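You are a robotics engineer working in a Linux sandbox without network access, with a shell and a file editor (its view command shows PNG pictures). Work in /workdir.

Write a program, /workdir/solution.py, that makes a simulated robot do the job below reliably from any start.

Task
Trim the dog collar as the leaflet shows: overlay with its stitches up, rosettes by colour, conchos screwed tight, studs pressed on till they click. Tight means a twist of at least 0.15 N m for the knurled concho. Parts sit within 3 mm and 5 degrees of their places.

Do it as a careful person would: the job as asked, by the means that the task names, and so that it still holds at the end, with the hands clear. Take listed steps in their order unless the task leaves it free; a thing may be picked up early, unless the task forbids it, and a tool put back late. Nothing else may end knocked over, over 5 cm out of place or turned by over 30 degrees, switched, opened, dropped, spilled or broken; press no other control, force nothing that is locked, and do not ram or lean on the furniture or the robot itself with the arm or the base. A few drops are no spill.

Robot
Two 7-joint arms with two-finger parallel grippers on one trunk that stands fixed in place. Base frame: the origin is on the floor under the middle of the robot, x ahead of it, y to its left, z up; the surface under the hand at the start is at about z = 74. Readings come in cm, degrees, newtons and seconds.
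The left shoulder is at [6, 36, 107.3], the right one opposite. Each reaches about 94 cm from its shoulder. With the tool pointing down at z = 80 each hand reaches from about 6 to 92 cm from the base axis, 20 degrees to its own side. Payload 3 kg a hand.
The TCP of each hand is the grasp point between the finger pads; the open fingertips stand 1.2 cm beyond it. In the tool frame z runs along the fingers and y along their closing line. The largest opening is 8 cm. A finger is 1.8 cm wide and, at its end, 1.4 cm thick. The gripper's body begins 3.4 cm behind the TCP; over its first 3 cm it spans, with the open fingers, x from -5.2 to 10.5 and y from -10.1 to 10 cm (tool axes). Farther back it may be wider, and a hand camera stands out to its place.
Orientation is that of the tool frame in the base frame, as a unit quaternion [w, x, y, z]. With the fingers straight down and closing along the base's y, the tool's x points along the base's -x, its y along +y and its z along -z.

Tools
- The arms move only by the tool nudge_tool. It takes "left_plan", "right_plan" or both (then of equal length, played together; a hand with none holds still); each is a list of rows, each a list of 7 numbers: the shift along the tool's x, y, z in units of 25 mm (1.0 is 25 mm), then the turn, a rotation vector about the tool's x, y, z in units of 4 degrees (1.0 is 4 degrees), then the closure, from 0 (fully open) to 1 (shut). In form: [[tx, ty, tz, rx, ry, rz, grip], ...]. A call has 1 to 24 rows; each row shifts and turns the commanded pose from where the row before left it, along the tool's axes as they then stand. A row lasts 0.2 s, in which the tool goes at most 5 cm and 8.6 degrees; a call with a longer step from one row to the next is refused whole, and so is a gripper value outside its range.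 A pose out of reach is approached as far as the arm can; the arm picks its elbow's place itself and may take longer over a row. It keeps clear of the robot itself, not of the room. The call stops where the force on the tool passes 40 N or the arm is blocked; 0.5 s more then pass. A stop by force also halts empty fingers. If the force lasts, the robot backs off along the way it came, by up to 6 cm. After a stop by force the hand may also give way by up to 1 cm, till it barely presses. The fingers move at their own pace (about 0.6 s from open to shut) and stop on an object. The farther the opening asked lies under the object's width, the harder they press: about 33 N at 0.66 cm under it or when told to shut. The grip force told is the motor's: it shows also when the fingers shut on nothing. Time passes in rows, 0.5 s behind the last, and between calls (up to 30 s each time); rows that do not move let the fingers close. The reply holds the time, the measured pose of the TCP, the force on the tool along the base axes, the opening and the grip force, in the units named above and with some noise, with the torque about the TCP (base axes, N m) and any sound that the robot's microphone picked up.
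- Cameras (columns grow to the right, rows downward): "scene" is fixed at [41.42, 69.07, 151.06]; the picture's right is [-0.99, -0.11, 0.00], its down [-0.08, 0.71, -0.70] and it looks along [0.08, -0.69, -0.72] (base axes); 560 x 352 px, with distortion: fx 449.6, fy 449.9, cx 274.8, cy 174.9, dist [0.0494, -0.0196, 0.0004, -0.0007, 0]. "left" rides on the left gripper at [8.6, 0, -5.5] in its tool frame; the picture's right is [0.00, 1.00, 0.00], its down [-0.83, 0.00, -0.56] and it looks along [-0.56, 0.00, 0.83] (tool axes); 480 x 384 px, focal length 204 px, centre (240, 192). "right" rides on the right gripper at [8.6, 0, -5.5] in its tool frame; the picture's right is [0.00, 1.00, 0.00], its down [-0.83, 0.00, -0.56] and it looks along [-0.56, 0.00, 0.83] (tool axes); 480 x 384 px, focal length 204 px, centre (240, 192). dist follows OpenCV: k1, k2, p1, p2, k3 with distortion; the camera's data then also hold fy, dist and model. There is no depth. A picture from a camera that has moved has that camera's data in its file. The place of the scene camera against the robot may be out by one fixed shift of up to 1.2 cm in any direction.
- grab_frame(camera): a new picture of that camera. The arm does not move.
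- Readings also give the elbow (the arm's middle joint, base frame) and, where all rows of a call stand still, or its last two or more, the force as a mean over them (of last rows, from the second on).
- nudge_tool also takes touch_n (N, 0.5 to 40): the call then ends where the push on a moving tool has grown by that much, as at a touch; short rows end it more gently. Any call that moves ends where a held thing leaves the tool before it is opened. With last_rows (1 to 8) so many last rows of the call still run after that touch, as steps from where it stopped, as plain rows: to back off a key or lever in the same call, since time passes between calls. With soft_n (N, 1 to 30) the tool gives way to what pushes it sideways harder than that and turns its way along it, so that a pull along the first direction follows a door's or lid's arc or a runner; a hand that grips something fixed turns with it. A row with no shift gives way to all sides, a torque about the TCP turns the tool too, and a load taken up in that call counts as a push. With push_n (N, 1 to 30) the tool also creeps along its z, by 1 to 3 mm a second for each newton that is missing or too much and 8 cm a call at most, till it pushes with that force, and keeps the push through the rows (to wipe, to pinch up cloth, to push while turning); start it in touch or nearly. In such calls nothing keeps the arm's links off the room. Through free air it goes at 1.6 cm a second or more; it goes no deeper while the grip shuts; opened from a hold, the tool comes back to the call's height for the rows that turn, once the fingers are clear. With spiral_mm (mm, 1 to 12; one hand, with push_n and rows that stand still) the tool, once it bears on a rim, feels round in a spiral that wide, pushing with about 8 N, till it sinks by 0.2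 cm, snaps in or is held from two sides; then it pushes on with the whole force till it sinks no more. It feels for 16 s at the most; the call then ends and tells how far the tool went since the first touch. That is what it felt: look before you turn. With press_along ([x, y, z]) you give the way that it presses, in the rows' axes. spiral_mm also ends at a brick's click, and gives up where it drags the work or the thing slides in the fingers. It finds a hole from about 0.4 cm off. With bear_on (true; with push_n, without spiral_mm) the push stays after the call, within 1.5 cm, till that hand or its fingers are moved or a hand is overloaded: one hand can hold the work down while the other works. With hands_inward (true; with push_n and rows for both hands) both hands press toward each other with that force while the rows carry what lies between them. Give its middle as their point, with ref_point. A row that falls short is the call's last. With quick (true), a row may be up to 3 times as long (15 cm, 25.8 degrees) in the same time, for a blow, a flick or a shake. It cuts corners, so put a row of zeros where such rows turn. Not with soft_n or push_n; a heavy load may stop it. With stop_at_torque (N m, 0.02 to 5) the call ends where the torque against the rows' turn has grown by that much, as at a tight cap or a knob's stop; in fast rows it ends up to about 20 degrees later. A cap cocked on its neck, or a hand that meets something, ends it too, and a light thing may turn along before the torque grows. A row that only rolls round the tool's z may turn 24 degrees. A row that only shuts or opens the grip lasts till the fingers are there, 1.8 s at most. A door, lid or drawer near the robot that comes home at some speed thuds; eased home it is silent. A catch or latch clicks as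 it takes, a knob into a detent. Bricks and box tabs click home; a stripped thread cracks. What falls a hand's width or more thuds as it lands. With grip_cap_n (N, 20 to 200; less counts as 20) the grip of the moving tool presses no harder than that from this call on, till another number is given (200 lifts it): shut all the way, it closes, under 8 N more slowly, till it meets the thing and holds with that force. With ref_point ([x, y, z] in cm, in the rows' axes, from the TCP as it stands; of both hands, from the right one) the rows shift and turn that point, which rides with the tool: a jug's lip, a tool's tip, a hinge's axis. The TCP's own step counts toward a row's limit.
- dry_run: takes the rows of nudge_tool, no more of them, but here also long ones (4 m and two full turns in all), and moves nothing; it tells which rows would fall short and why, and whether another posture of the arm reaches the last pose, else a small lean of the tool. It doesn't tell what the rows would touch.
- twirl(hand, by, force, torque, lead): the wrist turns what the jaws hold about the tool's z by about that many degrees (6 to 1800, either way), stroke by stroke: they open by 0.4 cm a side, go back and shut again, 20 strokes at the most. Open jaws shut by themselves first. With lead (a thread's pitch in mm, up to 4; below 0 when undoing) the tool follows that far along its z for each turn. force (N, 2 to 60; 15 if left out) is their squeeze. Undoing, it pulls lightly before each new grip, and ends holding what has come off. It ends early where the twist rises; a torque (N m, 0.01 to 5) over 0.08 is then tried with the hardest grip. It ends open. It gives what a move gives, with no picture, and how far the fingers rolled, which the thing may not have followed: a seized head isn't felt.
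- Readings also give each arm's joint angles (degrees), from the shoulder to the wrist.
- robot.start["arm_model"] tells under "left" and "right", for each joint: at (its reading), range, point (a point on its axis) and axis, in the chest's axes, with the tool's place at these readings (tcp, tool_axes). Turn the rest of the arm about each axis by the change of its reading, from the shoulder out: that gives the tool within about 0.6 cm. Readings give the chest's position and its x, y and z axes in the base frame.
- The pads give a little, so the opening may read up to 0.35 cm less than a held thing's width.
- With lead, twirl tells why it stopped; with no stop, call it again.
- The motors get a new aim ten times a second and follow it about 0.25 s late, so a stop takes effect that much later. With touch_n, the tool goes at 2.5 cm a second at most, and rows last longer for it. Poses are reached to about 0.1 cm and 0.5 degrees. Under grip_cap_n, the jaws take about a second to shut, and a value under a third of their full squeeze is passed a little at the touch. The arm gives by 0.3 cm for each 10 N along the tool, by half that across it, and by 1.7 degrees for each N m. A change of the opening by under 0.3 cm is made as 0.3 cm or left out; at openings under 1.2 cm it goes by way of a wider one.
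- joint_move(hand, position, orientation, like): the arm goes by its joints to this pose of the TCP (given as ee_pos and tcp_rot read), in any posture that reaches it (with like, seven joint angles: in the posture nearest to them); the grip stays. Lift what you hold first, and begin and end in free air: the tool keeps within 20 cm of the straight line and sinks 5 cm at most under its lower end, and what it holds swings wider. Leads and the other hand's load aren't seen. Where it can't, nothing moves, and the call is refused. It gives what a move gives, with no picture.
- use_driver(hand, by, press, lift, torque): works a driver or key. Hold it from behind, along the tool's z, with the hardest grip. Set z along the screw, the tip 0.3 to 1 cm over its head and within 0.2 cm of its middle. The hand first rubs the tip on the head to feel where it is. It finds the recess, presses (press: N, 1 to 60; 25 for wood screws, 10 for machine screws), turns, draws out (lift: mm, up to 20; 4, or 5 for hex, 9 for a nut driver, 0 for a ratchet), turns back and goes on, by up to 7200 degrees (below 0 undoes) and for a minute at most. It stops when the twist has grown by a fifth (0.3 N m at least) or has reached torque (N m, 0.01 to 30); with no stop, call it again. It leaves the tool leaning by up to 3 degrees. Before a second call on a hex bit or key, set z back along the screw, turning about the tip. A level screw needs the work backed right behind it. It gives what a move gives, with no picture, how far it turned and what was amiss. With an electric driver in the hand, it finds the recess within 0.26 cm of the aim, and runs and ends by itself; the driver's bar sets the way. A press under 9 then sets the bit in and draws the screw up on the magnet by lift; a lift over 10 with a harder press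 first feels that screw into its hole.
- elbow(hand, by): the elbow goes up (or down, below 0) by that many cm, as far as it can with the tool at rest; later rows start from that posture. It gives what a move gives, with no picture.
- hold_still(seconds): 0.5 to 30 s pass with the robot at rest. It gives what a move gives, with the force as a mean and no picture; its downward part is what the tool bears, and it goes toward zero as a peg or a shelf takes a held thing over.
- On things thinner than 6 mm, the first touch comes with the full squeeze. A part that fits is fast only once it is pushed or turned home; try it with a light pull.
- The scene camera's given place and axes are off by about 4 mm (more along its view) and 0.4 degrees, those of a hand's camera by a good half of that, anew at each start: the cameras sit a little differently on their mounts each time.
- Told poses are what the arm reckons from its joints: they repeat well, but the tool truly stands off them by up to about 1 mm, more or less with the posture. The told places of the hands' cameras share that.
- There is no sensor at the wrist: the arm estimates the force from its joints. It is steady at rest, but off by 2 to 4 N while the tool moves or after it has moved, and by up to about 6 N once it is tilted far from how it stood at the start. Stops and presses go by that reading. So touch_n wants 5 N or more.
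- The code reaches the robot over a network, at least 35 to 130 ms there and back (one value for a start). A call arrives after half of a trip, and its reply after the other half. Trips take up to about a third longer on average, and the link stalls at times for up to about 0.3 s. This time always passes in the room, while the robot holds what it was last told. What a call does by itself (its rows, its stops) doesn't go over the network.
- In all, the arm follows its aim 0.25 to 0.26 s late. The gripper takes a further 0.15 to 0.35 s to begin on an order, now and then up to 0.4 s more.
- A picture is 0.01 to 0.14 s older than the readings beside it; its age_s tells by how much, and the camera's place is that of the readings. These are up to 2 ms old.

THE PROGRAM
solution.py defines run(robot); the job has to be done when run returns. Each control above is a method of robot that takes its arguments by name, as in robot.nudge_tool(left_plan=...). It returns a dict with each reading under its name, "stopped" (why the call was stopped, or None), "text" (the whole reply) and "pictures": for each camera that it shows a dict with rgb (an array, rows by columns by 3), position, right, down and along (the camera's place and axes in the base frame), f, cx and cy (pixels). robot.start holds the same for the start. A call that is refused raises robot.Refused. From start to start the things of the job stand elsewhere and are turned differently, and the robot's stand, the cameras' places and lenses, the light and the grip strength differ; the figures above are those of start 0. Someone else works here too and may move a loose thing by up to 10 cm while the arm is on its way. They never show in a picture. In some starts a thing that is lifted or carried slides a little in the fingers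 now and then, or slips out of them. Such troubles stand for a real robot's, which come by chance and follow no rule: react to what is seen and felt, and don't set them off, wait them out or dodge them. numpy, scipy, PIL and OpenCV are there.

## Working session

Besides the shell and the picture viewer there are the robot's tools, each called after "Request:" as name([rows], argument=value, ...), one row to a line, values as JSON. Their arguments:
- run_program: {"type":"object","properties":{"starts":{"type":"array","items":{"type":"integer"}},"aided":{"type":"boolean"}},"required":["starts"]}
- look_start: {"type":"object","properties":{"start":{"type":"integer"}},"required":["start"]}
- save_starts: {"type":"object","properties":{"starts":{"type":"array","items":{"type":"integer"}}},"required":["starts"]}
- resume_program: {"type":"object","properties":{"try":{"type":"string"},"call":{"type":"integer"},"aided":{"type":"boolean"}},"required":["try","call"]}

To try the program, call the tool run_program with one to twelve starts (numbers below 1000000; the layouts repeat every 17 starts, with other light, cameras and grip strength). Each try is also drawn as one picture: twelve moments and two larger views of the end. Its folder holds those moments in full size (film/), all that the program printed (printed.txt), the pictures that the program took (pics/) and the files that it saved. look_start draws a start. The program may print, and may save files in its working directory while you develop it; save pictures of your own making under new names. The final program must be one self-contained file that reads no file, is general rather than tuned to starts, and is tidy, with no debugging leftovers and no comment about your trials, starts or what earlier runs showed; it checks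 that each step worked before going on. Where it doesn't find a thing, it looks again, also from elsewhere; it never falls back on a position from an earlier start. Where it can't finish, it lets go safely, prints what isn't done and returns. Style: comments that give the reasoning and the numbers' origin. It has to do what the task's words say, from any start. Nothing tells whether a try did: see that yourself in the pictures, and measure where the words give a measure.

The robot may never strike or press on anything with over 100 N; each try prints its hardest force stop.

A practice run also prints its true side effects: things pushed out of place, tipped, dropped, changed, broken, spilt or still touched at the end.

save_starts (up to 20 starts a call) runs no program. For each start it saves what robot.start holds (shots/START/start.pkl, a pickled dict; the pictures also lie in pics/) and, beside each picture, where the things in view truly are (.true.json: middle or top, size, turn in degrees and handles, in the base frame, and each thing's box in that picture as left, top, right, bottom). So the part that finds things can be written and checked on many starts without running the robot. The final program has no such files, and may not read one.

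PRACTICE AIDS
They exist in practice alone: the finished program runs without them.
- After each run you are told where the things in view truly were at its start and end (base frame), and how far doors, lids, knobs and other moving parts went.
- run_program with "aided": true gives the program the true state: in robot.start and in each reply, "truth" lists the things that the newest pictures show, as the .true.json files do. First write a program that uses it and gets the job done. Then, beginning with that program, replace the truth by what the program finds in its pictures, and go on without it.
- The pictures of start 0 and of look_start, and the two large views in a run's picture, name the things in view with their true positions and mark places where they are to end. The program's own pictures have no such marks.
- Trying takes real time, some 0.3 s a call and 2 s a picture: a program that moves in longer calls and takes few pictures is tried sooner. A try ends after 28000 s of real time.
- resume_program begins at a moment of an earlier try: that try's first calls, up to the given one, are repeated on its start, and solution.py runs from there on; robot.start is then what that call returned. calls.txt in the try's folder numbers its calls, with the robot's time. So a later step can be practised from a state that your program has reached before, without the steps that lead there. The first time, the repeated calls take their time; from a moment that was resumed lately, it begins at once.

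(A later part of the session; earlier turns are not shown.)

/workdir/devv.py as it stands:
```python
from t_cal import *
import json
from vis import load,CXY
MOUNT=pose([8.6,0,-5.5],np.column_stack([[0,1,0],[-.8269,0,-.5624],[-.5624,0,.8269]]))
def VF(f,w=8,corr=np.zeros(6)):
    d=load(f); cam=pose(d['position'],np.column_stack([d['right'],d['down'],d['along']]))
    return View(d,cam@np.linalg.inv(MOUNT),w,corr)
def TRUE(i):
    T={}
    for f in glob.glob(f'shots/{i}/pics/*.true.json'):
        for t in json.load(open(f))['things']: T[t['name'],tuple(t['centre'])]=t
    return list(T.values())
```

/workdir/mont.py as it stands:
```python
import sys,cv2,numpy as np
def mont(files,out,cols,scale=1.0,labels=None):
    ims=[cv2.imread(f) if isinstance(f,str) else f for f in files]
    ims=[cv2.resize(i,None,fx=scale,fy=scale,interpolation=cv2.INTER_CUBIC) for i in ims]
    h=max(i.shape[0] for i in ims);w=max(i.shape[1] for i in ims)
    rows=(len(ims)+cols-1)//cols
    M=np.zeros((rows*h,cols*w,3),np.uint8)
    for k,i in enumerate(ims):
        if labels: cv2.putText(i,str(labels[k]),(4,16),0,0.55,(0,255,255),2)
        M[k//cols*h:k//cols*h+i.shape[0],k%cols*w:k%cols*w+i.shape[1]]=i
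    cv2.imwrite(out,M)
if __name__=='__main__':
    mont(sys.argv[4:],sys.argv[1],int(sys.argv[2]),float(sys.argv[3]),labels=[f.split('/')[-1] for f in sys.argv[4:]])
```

```bash
cd /workdir; for s in 266 269 271 270; do echo == $s; sed -n '100,150p' runs/034_start$s/calls.txt | awk '{printf "%s:%s:%s ", $1,$2,substr($4,1,2)}'; echo; done; ls runs/034_start269/pics/*.png | sed 's/.*\///' | tr '\n' ' '
```

```text
== 266
100:129.2:nu 101:130.4:nu 102:133.4:nu 103:135.0:nu 104:135.1:gr 105:137.3:nu 106:138.1:nu 107:138.2:gr 108:141.3:nu 109:142.1:nu 110:142.2:gr 111:144.0:nu 112:145.3:nu 113:146.1:nu 114:146.2:gr 115:147.2:nu 116:148.0:nu 117:148.1:gr 118:149.0:nu 119:150.8:nu 120:152.2:nu 121:153.2:nu 122:154.4:nu 123:155.4:nu 124:156.3:nu 125:158.1:nu 126:158.9:nu 127:159.0:gr 128:160.3:nu 129:161.3:nu 130:162.5:nu 131:166.3:nu 132:167.3:nu 133:168.7:nu 134:169.5:nu 135:169.6:gr 136:170.7:nu 137:172.1:nu 138:172.2:gr 139:173.2:nu 140:174.0:nu 141:174.1:gr 142:175.1:nu 143:175.9:nu 144:176.0:gr 145:176.9:dr 146:177.7:nu 147:178.5:nu 148:179.8:nu 149:180.6:nu 150:180.7:gr 
== 269
100:119.7:nu 101:122.7:nu 102:124.2:nu 103:124.3:gr 104:127.2:nu 105:128.0:nu 106:128.0:gr 107:131.1:nu 108:131.9:nu 109:131.9:gr 110:133.2:nu 111:134.2:nu 112:135.0:nu 113:135.1:gr 114:135.9:nu 115:136.8:nu 116:137.6:nu 117:137.6:gr 118:138.9:nu 119:140.1:nu 120:143.1:nu 121:144.3:nu 122:144.4:gr 123:147.2:nu 124:148.0:nu 125:148.1:gr 126:151.1:nu 127:151.9:nu 128:152.0:gr 129:153.2:nu 130:154.2:nu 131:155.0:nu 132:155.1:gr 133:156.0:nu 134:156.8:nu 135:157.6:nu 136:157.7:gr 137:158.6:nu 138:160.4:nu 139:161.6:nu 140:162.9:nu 141:164.5:nu 142:166.9:nu 143:168.1:nu 144:168.9:nu 145:171.9:nu 146:173.3:nu 147:173.4:gr 148:175.8:nu 149:176.6:nu 150:176.6:gr 
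== 271
100:116.9:nu 101:118.2:nu 102:119.2:nu 103:120.0:nu 104:121.0:nu 105:122.2:nu 106:125.2:nu 107:126.5:nu 108:126.6:gr 109:129.0:nu 110:129.8:nu 111:129.9:gr 112:133.1:nu 113:133.9:nu 114:133.9:gr 115:135.9:nu 116:137.2:nu 117:138.0:nu 118:138.0:gr 119:138.9:nu 120:139.7:nu 121:139.8:gr 122:140.7:nu 123:142.6:nu 124:144.0:nu 125:145.0:nu 126:146.4:nu 127:147.3:nu 128:148.1:nu 129:149.7:nu 130:150.5:nu 131:150.6:gr 132:152.1:nu 133:153.1:nu 134:154.2:nu 135:158.0:nu 136:159.0:nu 137:160.4:nu 138:161.2:nu 139:161.2:gr 140:162.6:nu 141:164.2:nu 142:164.3:gr 143:165.3:nu 144:166.1:nu 145:166.2:gr 146:167.2:nu 147:167.9:nu 148:168.0:gr 149:168.9:dr 150:169.9:nu 
== 270
100:118.5:gr 101:120.0:nu 102:120.9:nu 103:121.9:nu 104:125.6:nu 105:127.0:nu 106:128.3:nu 107:129.1:nu 108:129.1:gr 109:129.9:nu 110:133.2:nu 111:137.2:nu 112:137.9:nu 113:138.0:gr 114:138.9:nu 115:139.7:nu 116:139.7:gr 117:140.8:nu 118:141.6:nu 119:141.6:gr 120:142.5:dr 121:143.3:nu 122:144.1:nu 123:145.2:nu 124:145.9:nu 125:146.0:gr 126:146.8:nu 127:148.5:nu 128:149.9:nu 129:151.7:nu 130:152.7:nu 131:153.6:nu 132:154.9:nu 133:155.7:nu 134:156.4:nu 135:156.5:gr 136:157.4:nu 137:158.4:nu 138:159.5:nu 139:162.9:nu 140:164.0:nu 141:165.0:nu 142:165.9:nu 143:166.6:nu 144:167.4:nu 145:168.1:nu 146:168.2:gr 147:169.0:nu 148:169.7:nu 149:170.5:nu 150:171.2:nu 
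000_left.png 000_right.png 000_scene.png 006_left.png 009_left.png 013_left.png 024_left.png 028_left.png 031_left.png 035_left.png 038_left.png 042_left.png 045_left.png 052_right.png 063_right.png 067_right.png 070_right.png 074_right.png 077_right.png 081_right.png 084_right.png 089_right.png 093_right.png 096_right.png 100_right.png 104_right.png 108_right.png 123_right.png 126_right.png 130_right.png 134_right.png 138_right.png 144_right.png 148_right.png 151_right.png 156_right.png 160_right.png 173_right.png 176_right.png 179_right.png 182_right.png 186_right.png 190_right.png 201_right.png 205_right.png 208_right.png 211_right.png 214_right.png 218_right.png 222_right.png 233_right.png 236_right.png 239_right.png 243_right.png 247_right.png 258_right.png 261_right.png 264_right.png 268_right.png 272_right.png 283_right.png 286_right.png 289_right.png 292_right.png 297_right.png 308_right.png 311_right.png 314_right.png 317_right.png 321_right.png 332_right.png 335_right.png 338_right.png 342_right.png 346_right.png 357_right.png 360_right.png 363_right.png 366_right.png 369_right.png 373_right.png 384_right.png 387_right.png 390_right.png 393_right.png 398_right.png 408_right.png 411_right.png 415_right.png 419_right.png 429_right.png 432_right.png 436_right.png 439_right.png 443_right.png 
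```

View /workdir/runs/034_start269/film.png

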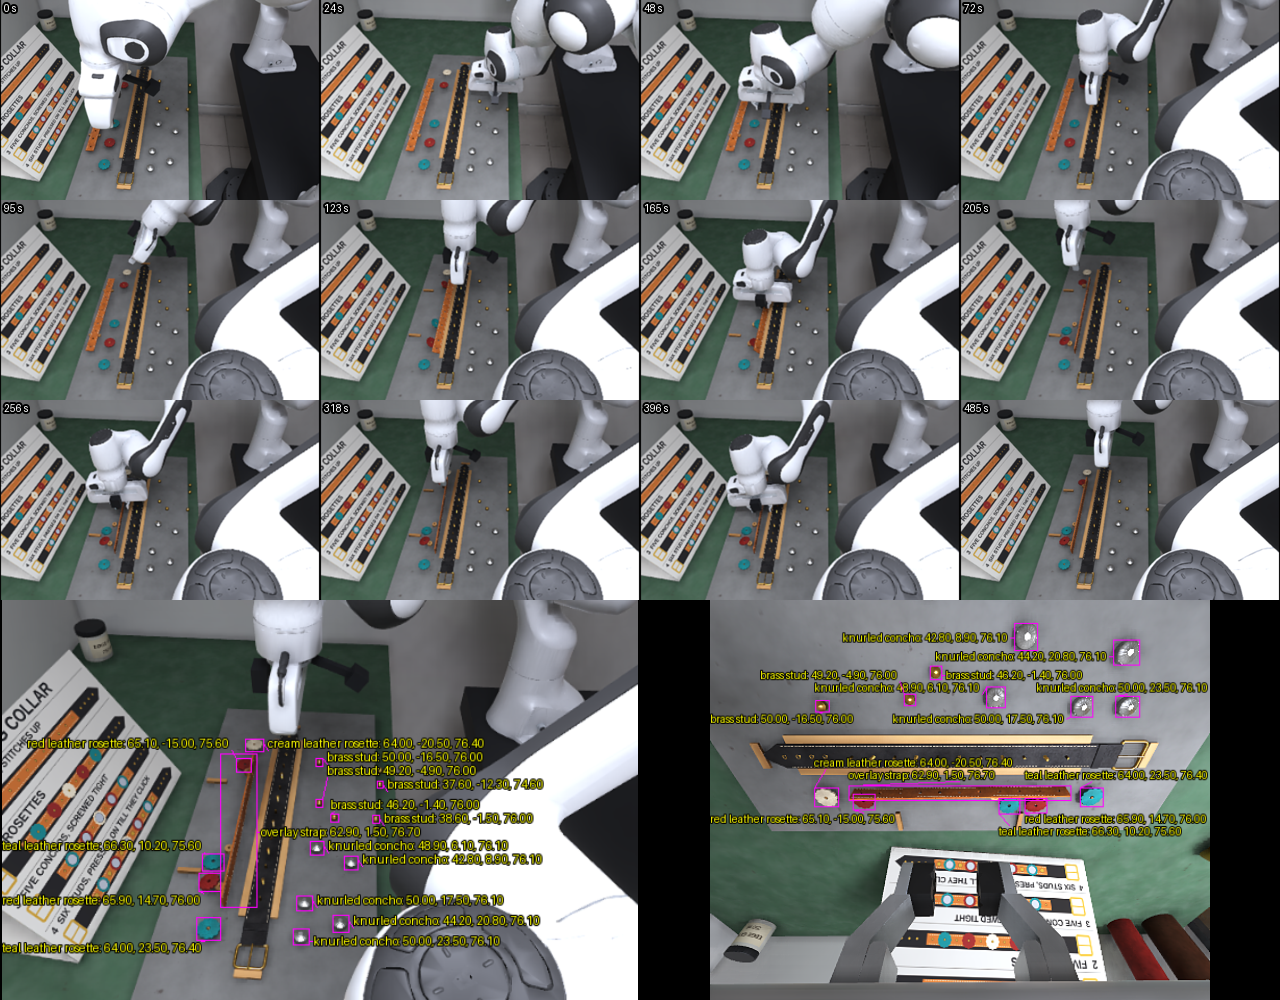

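```bash
cd /workdir && python3 mont.py view/a.png 4 0.85 runs/034_start269/pics/{108,123,134,138,148,160,173,182,190,201,214,222}_right.png; sed -n '85,102p' runs/034_start269/calls.txt | tr '\n' ' '; echo; sed -n '85,104p' runs/034_start266/calls.txt | tr '\n' ' '; echo;  sed -n '85,108p' runs/034_start271/calls.txt | tr '\n' ' '
```

```text
85 104.7 s nudge_tool 86 105.5 s nudge_tool 87 105.6 s grab_frame 88 106.5 s nudge_tool 89 107.3 s nudge_tool 90 107.4 s grab_frame 91 108.4 s nudge_tool 92 110.2 s nudge_tool 93 111.4 s nudge_tool 94 112.6 s nudge_tool 95 114.0 s nudge_tool 96 115.0 s nudge_tool 97 115.8 s nudge_tool 98 117.3 s nudge_tool 99 118.5 s nudge_tool 100 119.7 s nudge_tool 101 122.7 s nudge_tool 102 124.2 s nudge_tool 
85 114.3 s grab_frame 86 115.3 s nudge_tool 87 116.5 s nudge_tool 88 117.3 s nudge_tool 89 117.5 s grab_frame 90 118.4 s nudge_tool 91 119.2 s nudge_tool 92 119.3 s grab_frame 93 120.2 s nudge_tool 94 122.0 s nudge_tool 95 123.2 s nudge_tool 96 124.6 s nudge_tool 97 126.0 s nudge_tool 98 127.0 s nudge_tool 99 128.0 s nudge_tool 100 129.2 s nudge_tool 101 130.4 s nudge_tool 102 133.4 s nudge_tool 103 135.0 s nudge_tool 104 135.1 s grab_frame 
85 102.7 s nudge_tool 86 102.8 s grab_frame 87 105.8 s nudge_tool 88 106.6 s nudge_tool 89 106.7 s grab_frame 90 107.9 s nudge_tool 91 109.1 s nudge_tool 92 109.8 s nudge_tool 93 109.9 s grab_frame 94 110.8 s nudge_tool 95 111.6 s nudge_tool 96 111.7 s grab_frame 97 112.5 s nudge_tool 98 114.3 s nudge_tool 99 115.7 s nudge_tool 100 116.9 s nudge_tool 101 118.2 s nudge_tool 102 119.2 s nudge_tool 103 120.0 s nudge_tool 104 121.0 s nudge_tool 105 122.2 s nudge_tool 106 125.2 s nudge_tool 107 126.5 s nudge_tool 108 126.6 s grab_frame 
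```

View /workdir/view/a.png

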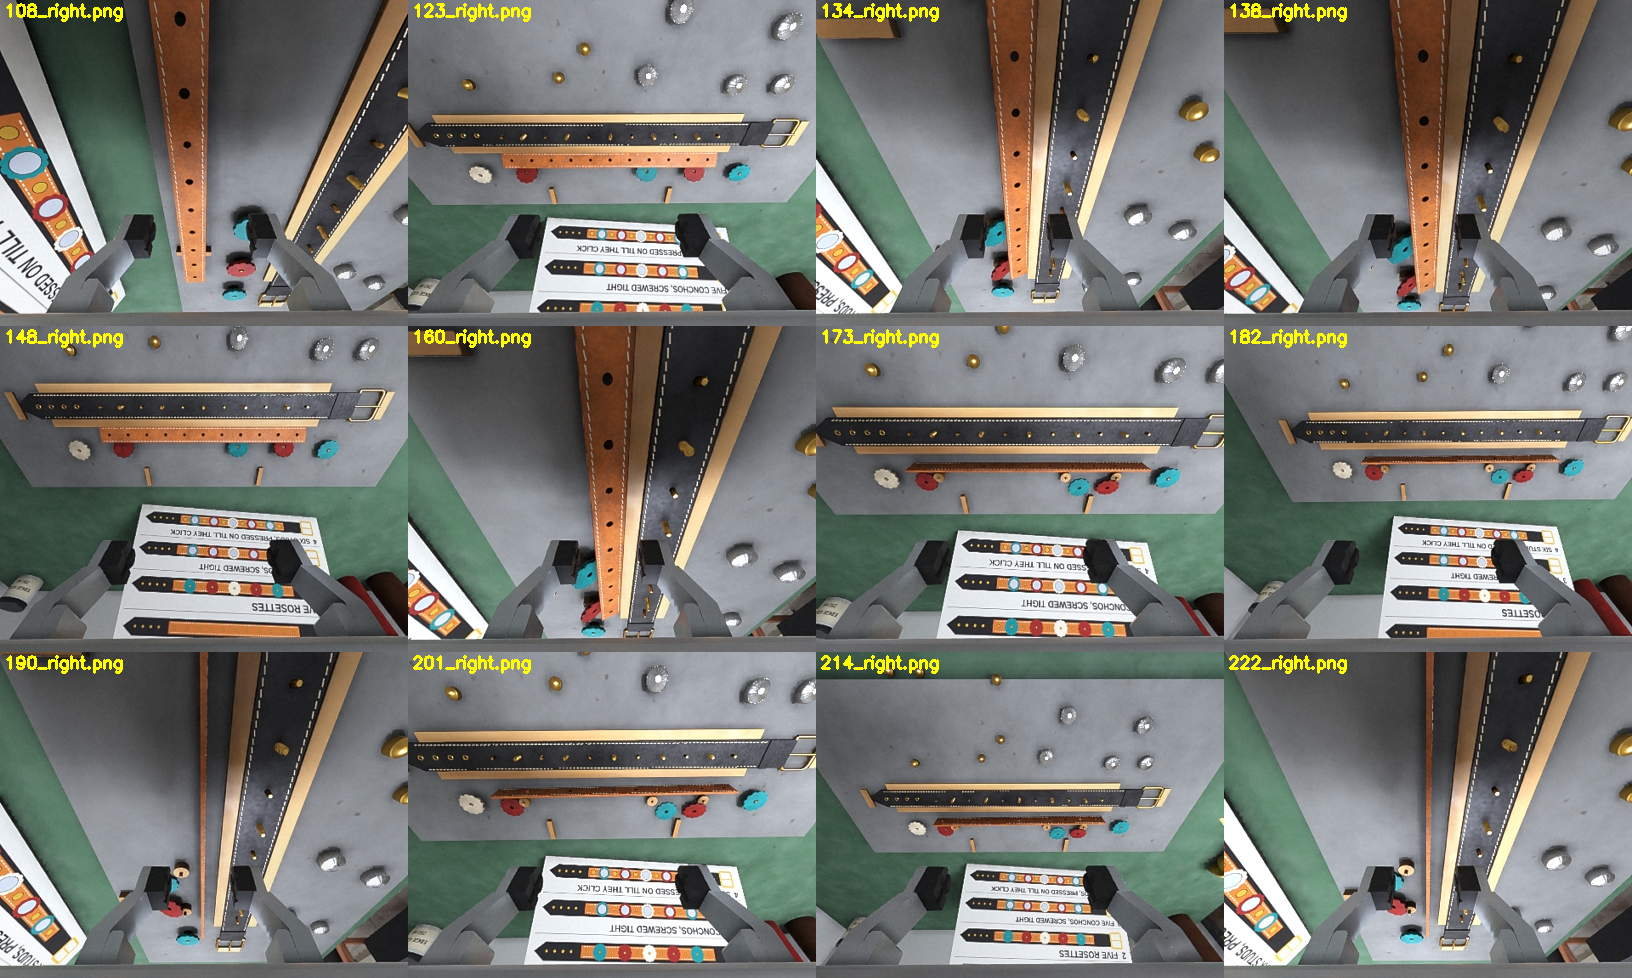

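```bash
cd /workdir && cat x_ov.py; for d in runs/02[3-5]_*; do [ -f $d/log.txt ] && grep -q DROP $d/log.txt && { echo == $d; grep -E "DROP|Once more|overlay|ALL DONE|Stuck| pick " $d/log.txt | cut -c1-170 | head -14; }; done; grep -l "overlay slipped" runs/*/log.txt runs/*/printed.txt
```

```text
import random
ST=dict(n=0,rng=None)
_to=Job.take_overlay
def _t(self):
    _to(self); arm=self.arm; ST['n']+=1
    rng=ST['rng']=ST['rng'] or random.Random(str(arm.correction)+SEED)
    if ST['n']==0: print('PUTBACK'); arm.travel(aim(arm.bench.at(0,0,TRAVEL),arm.usual_yaw())); raise Trouble('induced')
    if ST['n']<=1:
        start=arm.tool; end=aim(arm.bench.at(0,0,TRAVEL),arm.usual_yaw()); f=rng.choice([0.15,0.3,0.5,0.7,0.85,0.95])
        p=(1-f)*start[:3,3]+f*end[:3,3]; p[2]=end[2,3]
        arm.travel(aim(p,arm.usual_yaw()+rng.uniform(-6,6))); print('DROP overlay',arm.bench.local(p),f)
        arm.open(arm.held_width+0.7); arm.play(arm.still(3)); raise Trouble('induced drop')
Job.take_overlay=_t
_fo=find_overlay
def find_overlay(v,b):
    r=_fo(v,b); print('find',None if r is None else (b.local(r[:3,3]),round(heading(r[:3,0]),1)),_near(b.at(0,0),'overlay')); return r
def work(job):
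    job.prepare(); job.lay_overlay()
SEED='a'
== runs/023_start10
find (array([12.6 , -0.05,  0.6 ]), np.float64(0.1)) TRUE overlay  d=[12.61 -0.04  0.9 ] tilt 0 yaw -90.0
#96 t120 31:45 l pick [-0.06  0.    0.8 ] [ 0.  0. -1.] yaw -90 pitch 0 w 2.52 38.1 j56 [-16.3, 49.9]
Once more: induced.
find (array([11.33, -0.  ,  0.6 ]), np.float64(0.2)) TRUE overlay  d=[11.56  0.06  0.84] tilt 0 yaw -90.0
#129 t160 32:58 l pick [-0.04  0.    0.69] [ 0.01  0.   -1.  ] yaw -90 pitch 0 w 2.52 38.0 j56 [-15.9, 49.6]
DROP overlay [1.71 0.02 5.15] 0.85
Once more: induced drop.
find (array([ 1.57, -0.1 ,  0.6 ]), np.float64(-0.1)) TRUE overlay  d=[1.86 0.06 0.54] tilt 0 yaw -90.0
Once more: the fingers met something at the overlay.
find (array([ 1.56, -0.15,  0.6 ]), np.float64(-0.2)) TRUE overlay  d=[1.86 0.06 0.54] tilt 0 yaw -90.0
Once more: the fingers met something at the overlay.
find (array([ 1.59, -0.15,  0.6 ]), np.float64(-0.0)) TRUE overlay  d=[1.86 0.06 0.54] tilt 0 yaw -90.0
Once more: the fingers met something at the overlay.
find (array([ 1.57, -0.15,  0.6 ]), np.float64(-0.0)) TRUE overlay  d=[1.86 0.06 0.54] tilt 0 yaw -90.0
== runs/023_start13
find (array([12.48, -0.1 ,  0.6 ]), np.float64(-0.1)) TRUE overlay  d=[12.72  0.14  0.87] tilt 0 yaw -90.0
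#94 t111 31:35 r pick [ 0.01 -0.    0.75] [ 0. -0. -1.] yaw 90 pitch 0 w 2.54 30.9 j56 [-10.4, 47.8]
Once more: induced.
find (array([11.6, -0. ,  0.6]), np.float64(0.0)) TRUE overlay  d=[11.82  0.24  0.87] tilt 0 yaw -90.0
#127 t153 32:46 r pick [-0.02 -0.    0.78] [-0.  0. -1.] yaw 90 pitch -0 w 2.54 31.2 j56 [-10.1, 48.7]
DROP overlay [9.97 0.05 5.15] 0.15
Once more: induced drop.
find (array([9.99, 0.22, 0.6 ]), np.float64(3.6)) TRUE overlay  d=[10.12  0.24  1.07] tilt 1 yaw -86.0
#155 t184 33:44 r pick [ 0.03 -0.    0.72] [-0.  0. -1.] yaw 94 pitch -0 w 2.54 31.1 j56 [-10.1, 46.0]
DROP overlay [1.51 0.04 5.15] 0.85
Once more: induced drop.
find (array([1.74, 0.01, 0.6 ]), np.float64(0.9)) TRUE overlay  d=[2.02 0.24 0.57] tilt 2 yaw -89.0
Once more: the fingers met something at the overlay.
find (array([ 1.77, -0.04,  0.6 ]), np.float64(0.8)) TRUE overlay  d=[2.02 0.24 0.57] tilt 2 yaw -89.0
== runs/023_start16
find (array([12.42, -0.05,  0.6 ]), np.float64(-0.2)) TRUE overlay  d=[12.68 -0.13  0.87] tilt 0 yaw -90.0
#94 t116 32:05 r pick [-0.04 -0.    0.7 ] [ 0.  0. -1.] yaw 90 pitch 0 w 2.52 42.1 j56 [-11.1, 36.9]
Once more: induced.
find (array([11.53, -0.  ,  0.6 ]), np.float64(0.2)) TRUE overlay  d=[11.78 -0.13  0.87] tilt 0 yaw -90.0
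#127 t157 33:19 r pick [-0.01  0.    0.79] [ 0.01 -0.   -1.  ] yaw 90 pitch 0 w 2.52 41.8 j56 [-9.6, 36.0]
DROP overlay [ 5.88 -0.01  5.14] 0.5
Once more: induced drop.
find (array([ 4.97, -0.15,  0.6 ]), np.float64(0.1)) TRUE overlay  d=[ 4.98 -0.13  0.77] tilt 31 yaw -90.0
Once more: the overlay's holes and stitches aren't where it was seen.
find (array([ 4.91, -0.05,  0.6 ]), np.float64(0.2)) TRUE overlay  d=[ 4.98 -0.13  0.77] tilt 31 yaw -90.0
Once more: the overlay's holes and stitches aren't where it was seen.
find (array([ 4.94, -0.05,  0.6 ]), np.float64(0.1)) TRUE overlay  d=[ 4.98 -0.13  0.77] tilt 31 yaw -90.0
Once more: the overlay's holes and stitches aren't where it was seen.
find (array([ 4.95, -0.15,  0.6 ]), np.float64(0.2)) TRUE overlay  d=[ 4.98 -0.13  0.77] tilt 31 yaw -90.0
== runs/023_start3
find (array([12.53, -0.05,  0.6 ]), np.float64(0.0)) TRUE overlay  d=[12.79 -0.13  0.91] tilt 0 yaw -90.0
#96 t114 31:35 l pick [-0.05  0.    0.78] [ 0.01 -0.   -1.  ] yaw -90 pitch 0 w 2.51 44.9 j56 [-18.2, 50.7]
Once more: induced.
find (array([11.66,  0.  ,  0.6 ]), np.float64(-0.1)) TRUE overlay  d=[11.75  0.13  0.91] tilt 0 yaw -90.0
#129 t153 32:43 l pick [-0.02  0.    0.78] [ 0. -0. -1.] yaw -90 pitch 0 w 2.51 45.1 j56 [-16.8, 50.6]
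DROP overlay [9.95 0.05 5.15] 0.15
Once more: induced drop.
find (array([9.94, 0.2 , 0.6 ]), np.float64(3.2)) TRUE overlay  d=[9.95 0.13 1.11] tilt 1 yaw -86.0
#157 t182 33:35 l pick [ 0.02 -0.    0.77] [-0. -0. -1.] yaw -87 pitch -0 w 2.51 45.0 j56 [-14.9, 48.1]
DROP overlay [3.02 0.02 5.15] 0.7
Once more: induced drop.
find (array([2.63, 0.07, 0.6 ]), np.float64(4.5)) TRUE overlay  d=[2.85 0.13 0.61] tilt 2 yaw -85.0
Once more: the fingers met something at the overlay.
find (array([ 2.61, -0.  ,  0.6 ]), np.float64(4.5)) TRUE overlay  d=[2.85 0.13 0.61] tilt 2 yaw -85.0
== runs/023_start4
find (array([12.55, -0.15,  0.6 ]), np.float64(-0.1)) TRUE overlay  d=[12.75  0.15  0.9 ] tilt 0 yaw -90.0
#94 t114 32:05 r pick [-0.01 -0.    0.71] [ 0.  0. -1.] yaw 90 pitch 0 w 2.53 34.9 j56 [-11.2, 64.9]
Once more: induced.
find (array([11.4 , -0.15,  0.6 ]), np.float64(-0.6)) TRUE overlay  d=[11.65  0.15  0.9 ] tilt 0 yaw -90.0
#127 t155 33:16 r pick [ 0.04 -0.    0.75] [-0.  0. -1.] yaw 90 pitch -0 w 2.53 35.4 j56 [-11.9, 64.6]
DROP overlay [9.84 0.07 5.14] 0.15
Once more: induced drop.
find (array([10.47, -0.18,  0.6 ]), np.float64(-2.5)) TRUE overlay  d=[10.65  0.05  0.9 ] tilt 22 yaw -92.0
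Once more: the overlay's holes and stitches aren't where it was seen.
find (array([10.45, -0.18,  0.6 ]), np.float64(-2.6)) TRUE overlay  d=[10.65  0.05  0.9 ] tilt 22 yaw -92.0
Once more: the overlay's holes and stitches aren't where it was seen.
find (array([10.43, -0.18,  0.6 ]), np.float64(-2.6)) TRUE overlay  d=[10.65  0.05  0.9 ] tilt 22 yaw -92.0
Once more: the overlay's holes and stitches aren't where it was seen.
find (array([10.44, -0.19,  0.6 ]), np.float64(-2.6)) TRUE overlay  d=[10.65  0.05  0.9 ] tilt 22 yaw -92.0
== runs/023_start6
find (array([12.48, -0.05,  0.6 ]), np.float64(0.2)) TRUE overlay  d=[12.69 -0.1   0.88] tilt 0 yaw -90.0
#94 t108 32:03 r pick [ 0.03 -0.    0.75] [-0.01  0.   -1.  ] yaw 90 pitch -0 w 2.53 44.1 j56 [-5.8, 37.8]
Once more: induced.
find (array([11.45,  0.05,  0.6 ]), np.float64(0.1)) TRUE overlay  d=[11.69  0.    0.88] tilt 0 yaw -90.0
#127 t147 33:11 r pick [0.05 0.   0.7 ] [ 0.  0. -1.] yaw 90 pitch 0 w 2.53 44.3 j56 [-5.4, 38.2]
DROP overlay [3.49 0.03 5.16] 0.7
Once more: induced drop.
find (array([3.22, 0.  , 0.6 ]), np.float64(1.6)) TRUE overlay  d=[ 3.49 -0.1   0.48] tilt 11 yaw -88.0
Once more: the overlay's holes and stitches aren't where it was seen.
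find (array([3.23, 0.01, 0.6 ]), np.float64(1.7)) TRUE overlay  d=[ 3.49 -0.1   0.48] tilt 11 yaw -88.0
Once more: the overlay's holes and stitches aren't where it was seen.
find (array([3.24, 0.01, 0.6 ]), np.float64(1.6)) TRUE overlay  d=[ 3.49 -0.1   0.48] tilt 11 yaw -88.0
Once more: the overlay's holes and stitches aren't where it was seen.
find (array([ 3.24, -0.  ,  0.6 ]), np.float64(1.6)) TRUE overlay  d=[ 3.49 -0.1   0.48] tilt 11 yaw -88.0
== runs/023_start8
find (array([12.54, -0.05,  0.6 ]), np.float64(0.0)) TRUE overlay  d=[12.75 -0.11  0.87] tilt 0 yaw -90.0
#94 t113 31:38 r pick [-0.08 -0.    0.75] [ 0. -0. -1.] yaw 90 pitch 0 w 2.54 19.3 j56 [-10.1, 43.7]
Once more: induced.
find (array([11.5, -0. ,  0.6]), np.float64(0.6)) TRUE overlay  d=[11.75 -0.11  0.87] tilt 0 yaw -89.0
#127 t153 32:51 r pick [ 0.02 -0.    0.76] [-0.  0. -1.] yaw 91 pitch -0 w 2.54 20.1 j56 [-9.5, 44.5]
DROP overlay [9.91 0.   5.14] 0.15
Once more: induced drop.
find None TRUE overlay  d=[ 9.95 -0.11  0.67] tilt 22 yaw -90.0
find None TRUE overlay  d=[ 9.95 -0.11  0.67] tilt 22 yaw -90.0
find None TRUE overlay  d=[ 9.95 -0.11  0.67] tilt 22 yaw -90.0
find None TRUE overlay  d=[ 9.95 -0.11  0.67] tilt 22 yaw -90.0
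find None TRUE overlay  d=[ 9.95 -0.11  0.67] tilt 22 yaw -90.0
Once more: the overlay isn't to be seen.
find None TRUE overlay  d=[ 9.95 -0.11  0.67] tilt 22 yaw -90.0
== runs/023_start9
find (array([12.4 , -0.05,  0.6 ]), np.float64(0.2)) TRUE overlay  d=[12.72 -0.12  0.85] tilt 0 yaw -90.0
#94 t111 32:05 r pick [ 0.03 -0.    0.82] [-0. -0. -1.] yaw 90 pitch -0 w 2.53 39.9 j56 [-15.5, 57.5]
Once more: induced.
find (array([11.51, -0.1 ,  0.6 ]), np.float64(0.2)) TRUE overlay  d=[11.82 -0.22  0.85] tilt 0 yaw -90.0
#127 t151 33:14 r pick [-0.04 -0.    0.75] [ 0.  0. -1.] yaw 90 pitch 0 w 2.53 39.8 j56 [-15.4, 58.2]
DROP overlay [ 1.79 -0.01  5.14] 0.85
Once more: induced drop.
find (array([ 1.6 , -0.15,  0.6 ]), np.float64(-1.1)) TRUE overlay  d=[ 1.82 -0.12  0.55] tilt 0 yaw -91.0
Once more: the fingers met something at the overlay.
find (array([ 1.6 , -0.16,  0.6 ]), np.float64(-1.1)) TRUE overlay  d=[ 1.82 -0.12  0.55] tilt 0 yaw -91.0
Once more: the fingers met something at the overlay.
find (array([ 1.6 , -0.15,  0.6 ]), np.float64(-1.1)) TRUE overlay  d=[ 1.82 -0.12  0.55] tilt 0 yaw -91.0
Once more: the fingers met something at the overlay.
find (array([ 1.61, -0.15,  0.6 ]), np.float64(-1.1)) TRUE overlay  d=[ 1.82 -0.12  0.55] tilt 0 yaw -91.0
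== runs/024_start10
find (array([12.58, -0.1 ,  0.6 ]), np.float64(0.0)) TRUE overlay  d=[12.61 -0.05  0.87] tilt 0 yaw -90.0
#96 t119 45:20 l pick [-0.01  0.    0.74] [ 0.  0. -1.] yaw -90 pitch 0 w 2.52 38.2 j56 [-15.2, 49.5]
DROP overlay [1.72 0.01 5.15] 0.85
Once more: induced drop.
find (array([ 1.95, -0.42,  0.6 ]), np.float64(-2.7)) TRUE overlay  d=[ 2.15 -0.11  0.84] tilt 16 yaw -93.0
Once more: the overlay doesn't lie flat where it was seen.
find (array([ 1.96, -0.49,  0.6 ]), np.float64(-2.7)) TRUE overlay  d=[ 2.15 -0.11  0.84] tilt 16 yaw -93.0
#135 t167 46:34 l pick [-0.02 -0.    0.02] [-0. -0. -1.] yaw -93 pitch -0 w 2.44 38.3 j56 [-14.1, 46.2]
Once more: the overlay doesn't lie flat where it was seen.
find (array([11.22,  1.5 ,  0.6 ]), np.float64(0.3)) TRUE overlay  d=[11.45  1.59  0.84] tilt 0 yaw -90.0
#167 t204 47:26 l pick [ 0.02 -0.    0.77] [-0. -0. -1.] yaw -89 pitch -0 w 2.52 38.0 j56 [-14.6, 48.3]
#179 t218 47:52 l overlay TRUE overlay  d=[ 0.05  0.09 -0.06] tilt 0 yaw -90.0
ALL DONE
== runs/024_start13
find (array([12.5, -0. ,  0.6]), np.float64(-0.1)) TRUE overlay  d=[12.71  0.13  0.89] tilt 0 yaw -90.0
#94 t111 45:07 r pick [-0.04 -0.    0.77] [-0.  0. -1.] yaw 90 pitch -0 w 2.54 31.0 j56 [-10.5, 47.9]
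DROP overlay [ 3.51 -0.01  5.15] 0.7
Once more: induced drop.
find (array([ 3.12, -0.13,  0.6 ]), np.float64(-3.6)) TRUE overlay  d=[3.41 0.23 0.59] tilt 10 yaw -94.0
Once more: the fingers didn't get the overlay by its sides.
find (array([ 3.98, -0.01,  0.6 ]), np.float64(-2.4)) TRUE overlay  d=[4.31 0.23 0.39] tilt 8 yaw -92.0
Once more: the fingers didn't get the overlay by its sides.
find (array([ 4.49, -0.  ,  0.6 ]), np.float64(-0.2)) TRUE overlay  d=[4.91 0.23 0.09] tilt 0 yaw -90.0
Once more: the fingers didn't get the overlay by its sides.
find (array([4.15, 0.03, 0.6 ]), np.float64(-0.6)) TRUE overlay  d=[4.61 0.23 0.09] tilt 0 yaw -90.0
Once more: the fingers didn't get the overlay by its sides.
find (array([4.13, 0.  , 0.6 ]), np.float64(-0.1)) TRUE overlay  d=[4.61 0.23 0.09] tilt 0 yaw -90.0
Once more: the fingers didn't get the overlay by its sides.
== runs/024_start16
find (array([12.47, -0.05,  0.6 ]), np.float64(-0.2)) TRUE overlay  d=[12.67 -0.13  0.87] tilt 0 yaw -90.0
#94 t112 45:29 r pick [-0.04 -0.    0.79] [ 0. -0. -1.] yaw 90 pitch 0 w 2.52 41.9 j56 [-11.2, 36.2]
DROP overlay [ 3.45 -0.02  5.17] 0.7
Once more: induced drop.
find (array([3.21, 0.14, 0.6 ]), np.float64(3.6)) TRUE overlay  d=[ 3.47 -0.03  0.47] tilt 9 yaw -86.0
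Once more: the fingers didn't get the overlay by its sides.
find (array([4.33, 0.1 , 0.6 ]), np.float64(0.2)) TRUE overlay  d=[4.77 0.07 0.07] tilt 0 yaw -90.0
Once more: the fingers didn't get the overlay by its sides.
find (array([4.31, 0.1 , 0.6 ]), np.float64(0.4)) TRUE overlay  d=[4.77 0.07 0.07] tilt 0 yaw -90.0
Once more: the fingers didn't get the overlay by its sides.
find (array([4.32, 0.14, 0.6 ]), np.float64(0.4)) TRUE overlay  d=[4.77 0.07 0.07] tilt 0 yaw -90.0
Once more: the fingers didn't get the overlay by its sides.
find (array([4.34, 0.1 , 0.6 ]), np.float64(-0.7)) TRUE overlay  d=[4.77 0.07 0.07] tilt 0 yaw -90.0
Once more: the fingers didn't get the overlay by its sides.
== runs/024_start3
find (array([12.53, -0.1 ,  0.6 ]), np.float64(0.1)) TRUE overlay  d=[12.78 -0.14  0.89] tilt 0 yaw -90.0
#96 t119 45:37 l pick [0.08 0.   0.71] [-0.  0. -1.] yaw -90 pitch -0 w 2.51 45.4 j56 [-17.8, 50.3]
DROP overlay [ 0.59 -0.01  5.15] 0.95
Once more: induced drop.
find (array([ 1.11, -0.05,  0.6 ]), np.float64(0.0)) TRUE overlay  d=[1.15 0.14 1.29] tilt 34 yaw -90.0
Once more: the overlay doesn't lie flat where it was seen.
find (array([ 1.1, -0. ,  0.6]), np.float64(-0.0)) TRUE overlay  d=[1.15 0.14 1.29] tilt 34 yaw -90.0
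Once more: the fingers didn't get the overlay by its sides.
find None TRUE overlay  d=[1.25 0.14 1.79] tilt 90 yaw -89.0
find (array([ 1.55, -0.05,  0.6 ]), np.float64(0.7)) TRUE overlay  d=[1.25 0.14 1.79] tilt 90 yaw -89.0
Once more: the fingers didn't get the overlay by its sides.
find None TRUE overlay  d=[1.45 0.14 1.79] tilt 90 yaw -89.0
find (array([ 1.87, -0.05,  0.6 ]), np.float64(1.2)) TRUE overlay  d=[1.45 0.14 1.79] tilt 90 yaw -89.0
Once more: the fingers didn't get the overlay by its sides.
== runs/024_start4
find (array([12.55, -0.2 ,  0.6 ]), np.float64(0.0)) TRUE overlay  d=[12.75  0.15  0.92] tilt 0 yaw -90.0
#94 t114 45:11 r pick [-0.   -0.    0.67] [-0.01 -0.   -1.  ] yaw 90 pitch -0 w 2.53 34.8 j56 [-11.1, 63.2]
DROP overlay [ 8.11 -0.    5.16] 0.3
Once more: induced drop.
find (array([8.52, 0.4 , 0.6 ]), np.float64(2.7)) TRUE overlay  d=[8.75 0.25 1.02] tilt 9 yaw -86.0
#122 t147 45:57 r pick [0.   0.   0.61] [ 0. -0. -1.] yaw 93 pitch 0 w 2.52 34.9 j56 [-11.6, 55.6]
Once more: the overlay doesn't lie flat on the collar.
find (array([-0.27, -0.4 ,  0.6 ]), np.float64(-0.0)) TRUE overlay  d=[-0.15 -0.05  0.62] tilt 0 yaw -90.0
#159 t205 48:12 r pick [-1.23  0.    0.95] [-0. -0. -1.] yaw 90 pitch 0 w 2.48 35.2 j56 [-13.9, 40.7]
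#171 t219 48:35 r overlay TRUE overlay  d=[-0.15 -0.05  0.02] tilt 0 yaw -90.0
ALL DONE
== runs/024_start6
find (array([12.46, -0.  ,  0.6 ]), np.float64(0.2)) TRUE overlay  d=[12.7  -0.09  0.87] tilt 0 yaw -90.0
#94 t109 45:29 r pick [ 0.01 -0.    0.78] [ 0. -0. -1.] yaw 90 pitch 0 w 2.53 43.8 j56 [-6.6, 37.7]
DROP overlay [8.23 0.03 5.15] 0.3
Once more: induced drop.
find (array([ 9.07, -0.2 ,  0.6 ]), np.float64(-0.2)) TRUE overlay  d=[ 9.4  -0.19  0.67] tilt 24 yaw -90.0
Once more: the overlay doesn't lie flat where it was seen.
find (array([ 9.08, -0.15,  0.6 ]), np.float64(-0.2)) TRUE overlay  d=[ 9.4  -0.19  0.67] tilt 24 yaw -90.0
Once more: the fingers didn't get the overlay by its sides.
find (array([ 9.69, -0.2 ,  0.6 ]), np.float64(-0.6)) TRUE overlay  d=[ 9.5  -0.19  1.27] tilt 90 yaw -90.0
Once more: the fingers didn't get the overlay by its sides.
find (array([ 9.85, -0.1 ,  0.6 ]), np.float64(-0.8)) TRUE overlay  d=[ 9.6  -0.19  1.27] tilt 90 yaw -91.0
Once more: the fingers didn't get the overlay by its sides.
find (array([10.06, -0.  ,  0.6 ]), np.float64(-1.1)) TRUE overlay  d=[ 9.9  -0.19  1.27] tilt 90 yaw -91.0
Once more: the fingers didn't get the overlay by its sides.
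== runs/024_start8
find (array([12.57, -0.05,  0.6 ]), np.float64(0.2)) TRUE overlay  d=[12.75 -0.1   0.88] tilt 0 yaw -90.0
#94 t113 45:34 r pick [-0.   -0.    0.74] [-0. -0. -1.] yaw 90 pitch -0 w 2.54 19.8 j56 [-9.9, 43.9]
DROP overlay [9.93 0.   5.15] 0.15
Once more: induced drop.
find (array([9.85, 0.  , 0.6 ]), np.float64(-0.8)) TRUE overlay  d=[10.05 -0.    0.68] tilt 21 yaw -91.0
#123 t145 46:17 r pick [-0.06  0.    0.82] [-0. -0. -1.] yaw 89 pitch -0 w 2.46 20.0 j56 [-8.4, 41.2]
Once more: the overlay has shifted in the fingers.
find (array([11.69, -0.05,  0.6 ]), np.float64(-0.3)) TRUE overlay  d=[11.85 -0.1   0.88] tilt 0 yaw -91.0
#158 t185 47:16 r pick [-0.02 -0.    0.74] [-0. -0. -1.] yaw 89 pitch -0 w 2.54 20.1 j56 [-7.4, 43.0]
#170 t200 47:44 r overlay TRUE overlay  d=[ 0.05 -0.1  -0.02] tilt 0 yaw -90.0
ALL DONE
== runs/024_start9
find (array([12.45, -0.05,  0.6 ]), np.float64(-0.0)) TRUE overlay  d=[12.7  -0.14  0.87] tilt 0 yaw -90.0
#94 t113 45:08 r pick [ 0.01 -0.    0.7 ] [ 0.  0. -1.] yaw 90 pitch 0 w 2.53 40.3 j56 [-15.4, 58.1]
DROP overlay [ 3.5  -0.01  5.16] 0.7
Once more: induced drop.
find (array([2.98, 0.1 , 0.6 ]), np.float64(2.8)) TRUE overlay  d=[ 3.3  -0.14  0.57] tilt 10 yaw -86.0
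Once more: the overlay doesn't lie flat where it was seen.
find (array([2.97, 0.1 , 0.6 ]), np.float64(2.8)) TRUE overlay  d=[ 3.3  -0.14  0.57] tilt 10 yaw -86.0
#137 t163 46:18 r pick [ 0.   -0.    0.02] [-0.  0. -1.] yaw 93 pitch -0 w 2.46 40.0 j56 [-12.8, 52.9]
Once more: the overlay doesn't lie flat where it was seen.
find (array([11.5 , -1.65,  0.6 ]), np.float64(0.7)) TRUE overlay  d=[11.7  -1.74  0.87] tilt 0 yaw -89.0
#169 t200 47:10 r pick [-0.04 -0.    0.71] [-0.01  0.   -1.  ] yaw 90 pitch -0 w 2.53 40.3 j56 [-13.9, 55.8]
#181 t214 47:38 r overlay TRUE overlay  d=[ 0.   -0.04 -0.03] tilt 0 yaw -90.0
ALL DONE
runs/034_start266/printed.txt
runs/034_start269/printed.txt
runs/034_start271/printed.txt
```

```bash
cd /workdir && md5sum solution.py final_c.py.txt && cat src/*.py | md5sum && wc -l src/*.py && ls runs | tail -15 && cat t_end.py
```

```text
0f3794c6bedda66e0e677c1c7f273fa2  solution.py
0f3794c6bedda66e0e677c1c7f273fa2  final_c.py.txt
0f3794c6bedda66e0e677c1c7f273fa2  -
   84 src/10_head.py
   82 src/20_view.py
  191 src/30_shape.py
  130 src/40_collar.py
   85 src/42_overlay.py
  118 src/45_survey.py
   39 src/47_leaflet.py
  224 src/50_arm.py
  124 src/60_grasp.py
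  274 src/70_job.py
  351 src/75_job.py
   12 src/80_run.py
 1714 total
033_start12
033_start4
033_start8
034_start255
034_start256
034_start257
034_start259
034_start260
034_start262
034_start263
034_start266
034_start267
034_start269
034_start270
034_start271
# last close-up of each post, one row a run
from devv import *
import re
rows=[]
for r in sys.argv[1:]:
    s=int(r.split('start')[1]); cx,cy=CXY[s%17]
    fs=sorted([f for f in glob.glob(f'runs/{r}/pics/*.png') if 'scene' not in f],key=lambda f:-int(re.findall(r'(\d+)_\w+\.png',f)[0]))
    vs=[VF(f,2.5) for f in fs[:70]]; row=[]
    for n in range(-5,6):
        c=np.array([cx,cy+3.2*n,76.9]); im=np.zeros((124,124,3),'u1')
        for f,v in zip(fs,vs):
            if v.depth(c)<17 and v.shows(c+grid((-1.2,0,1.2),(-1.2,0,1.2),(0,1))).all() and unit(c-v.eye)[2]<-0.55:
                p=v.project(c); k=124/(2*204/v.depth(c)*2.0)
                im=cv2.warpAffine(v.rgb[...,::-1].astype('u1'),np.array([[k,0,62-k*p[0]],[0,k,62-k*p[1]]]),(124,124),flags=cv2.INTER_CUBIC)
                cv2.putText(im,f'{s}:{n}',(2,12),0,.4,(255,255,255)); break
        row.append(im)
    rows.append(np.hstack(row))
cv2.imwrite('view/a.png',np.vstack(rows))
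```

```bash
cd /workdir && timeout 500 python3 t_end.py 034_start255 034_start256 034_start257 034_start259 034_start260 034_start262 034_start263 034_start266 034_start267 034_start270 034_start271; ls -la view/a.png
```

```text
-rw-r--r-- 1 agent agent 3683150 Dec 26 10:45 view/a.png
```

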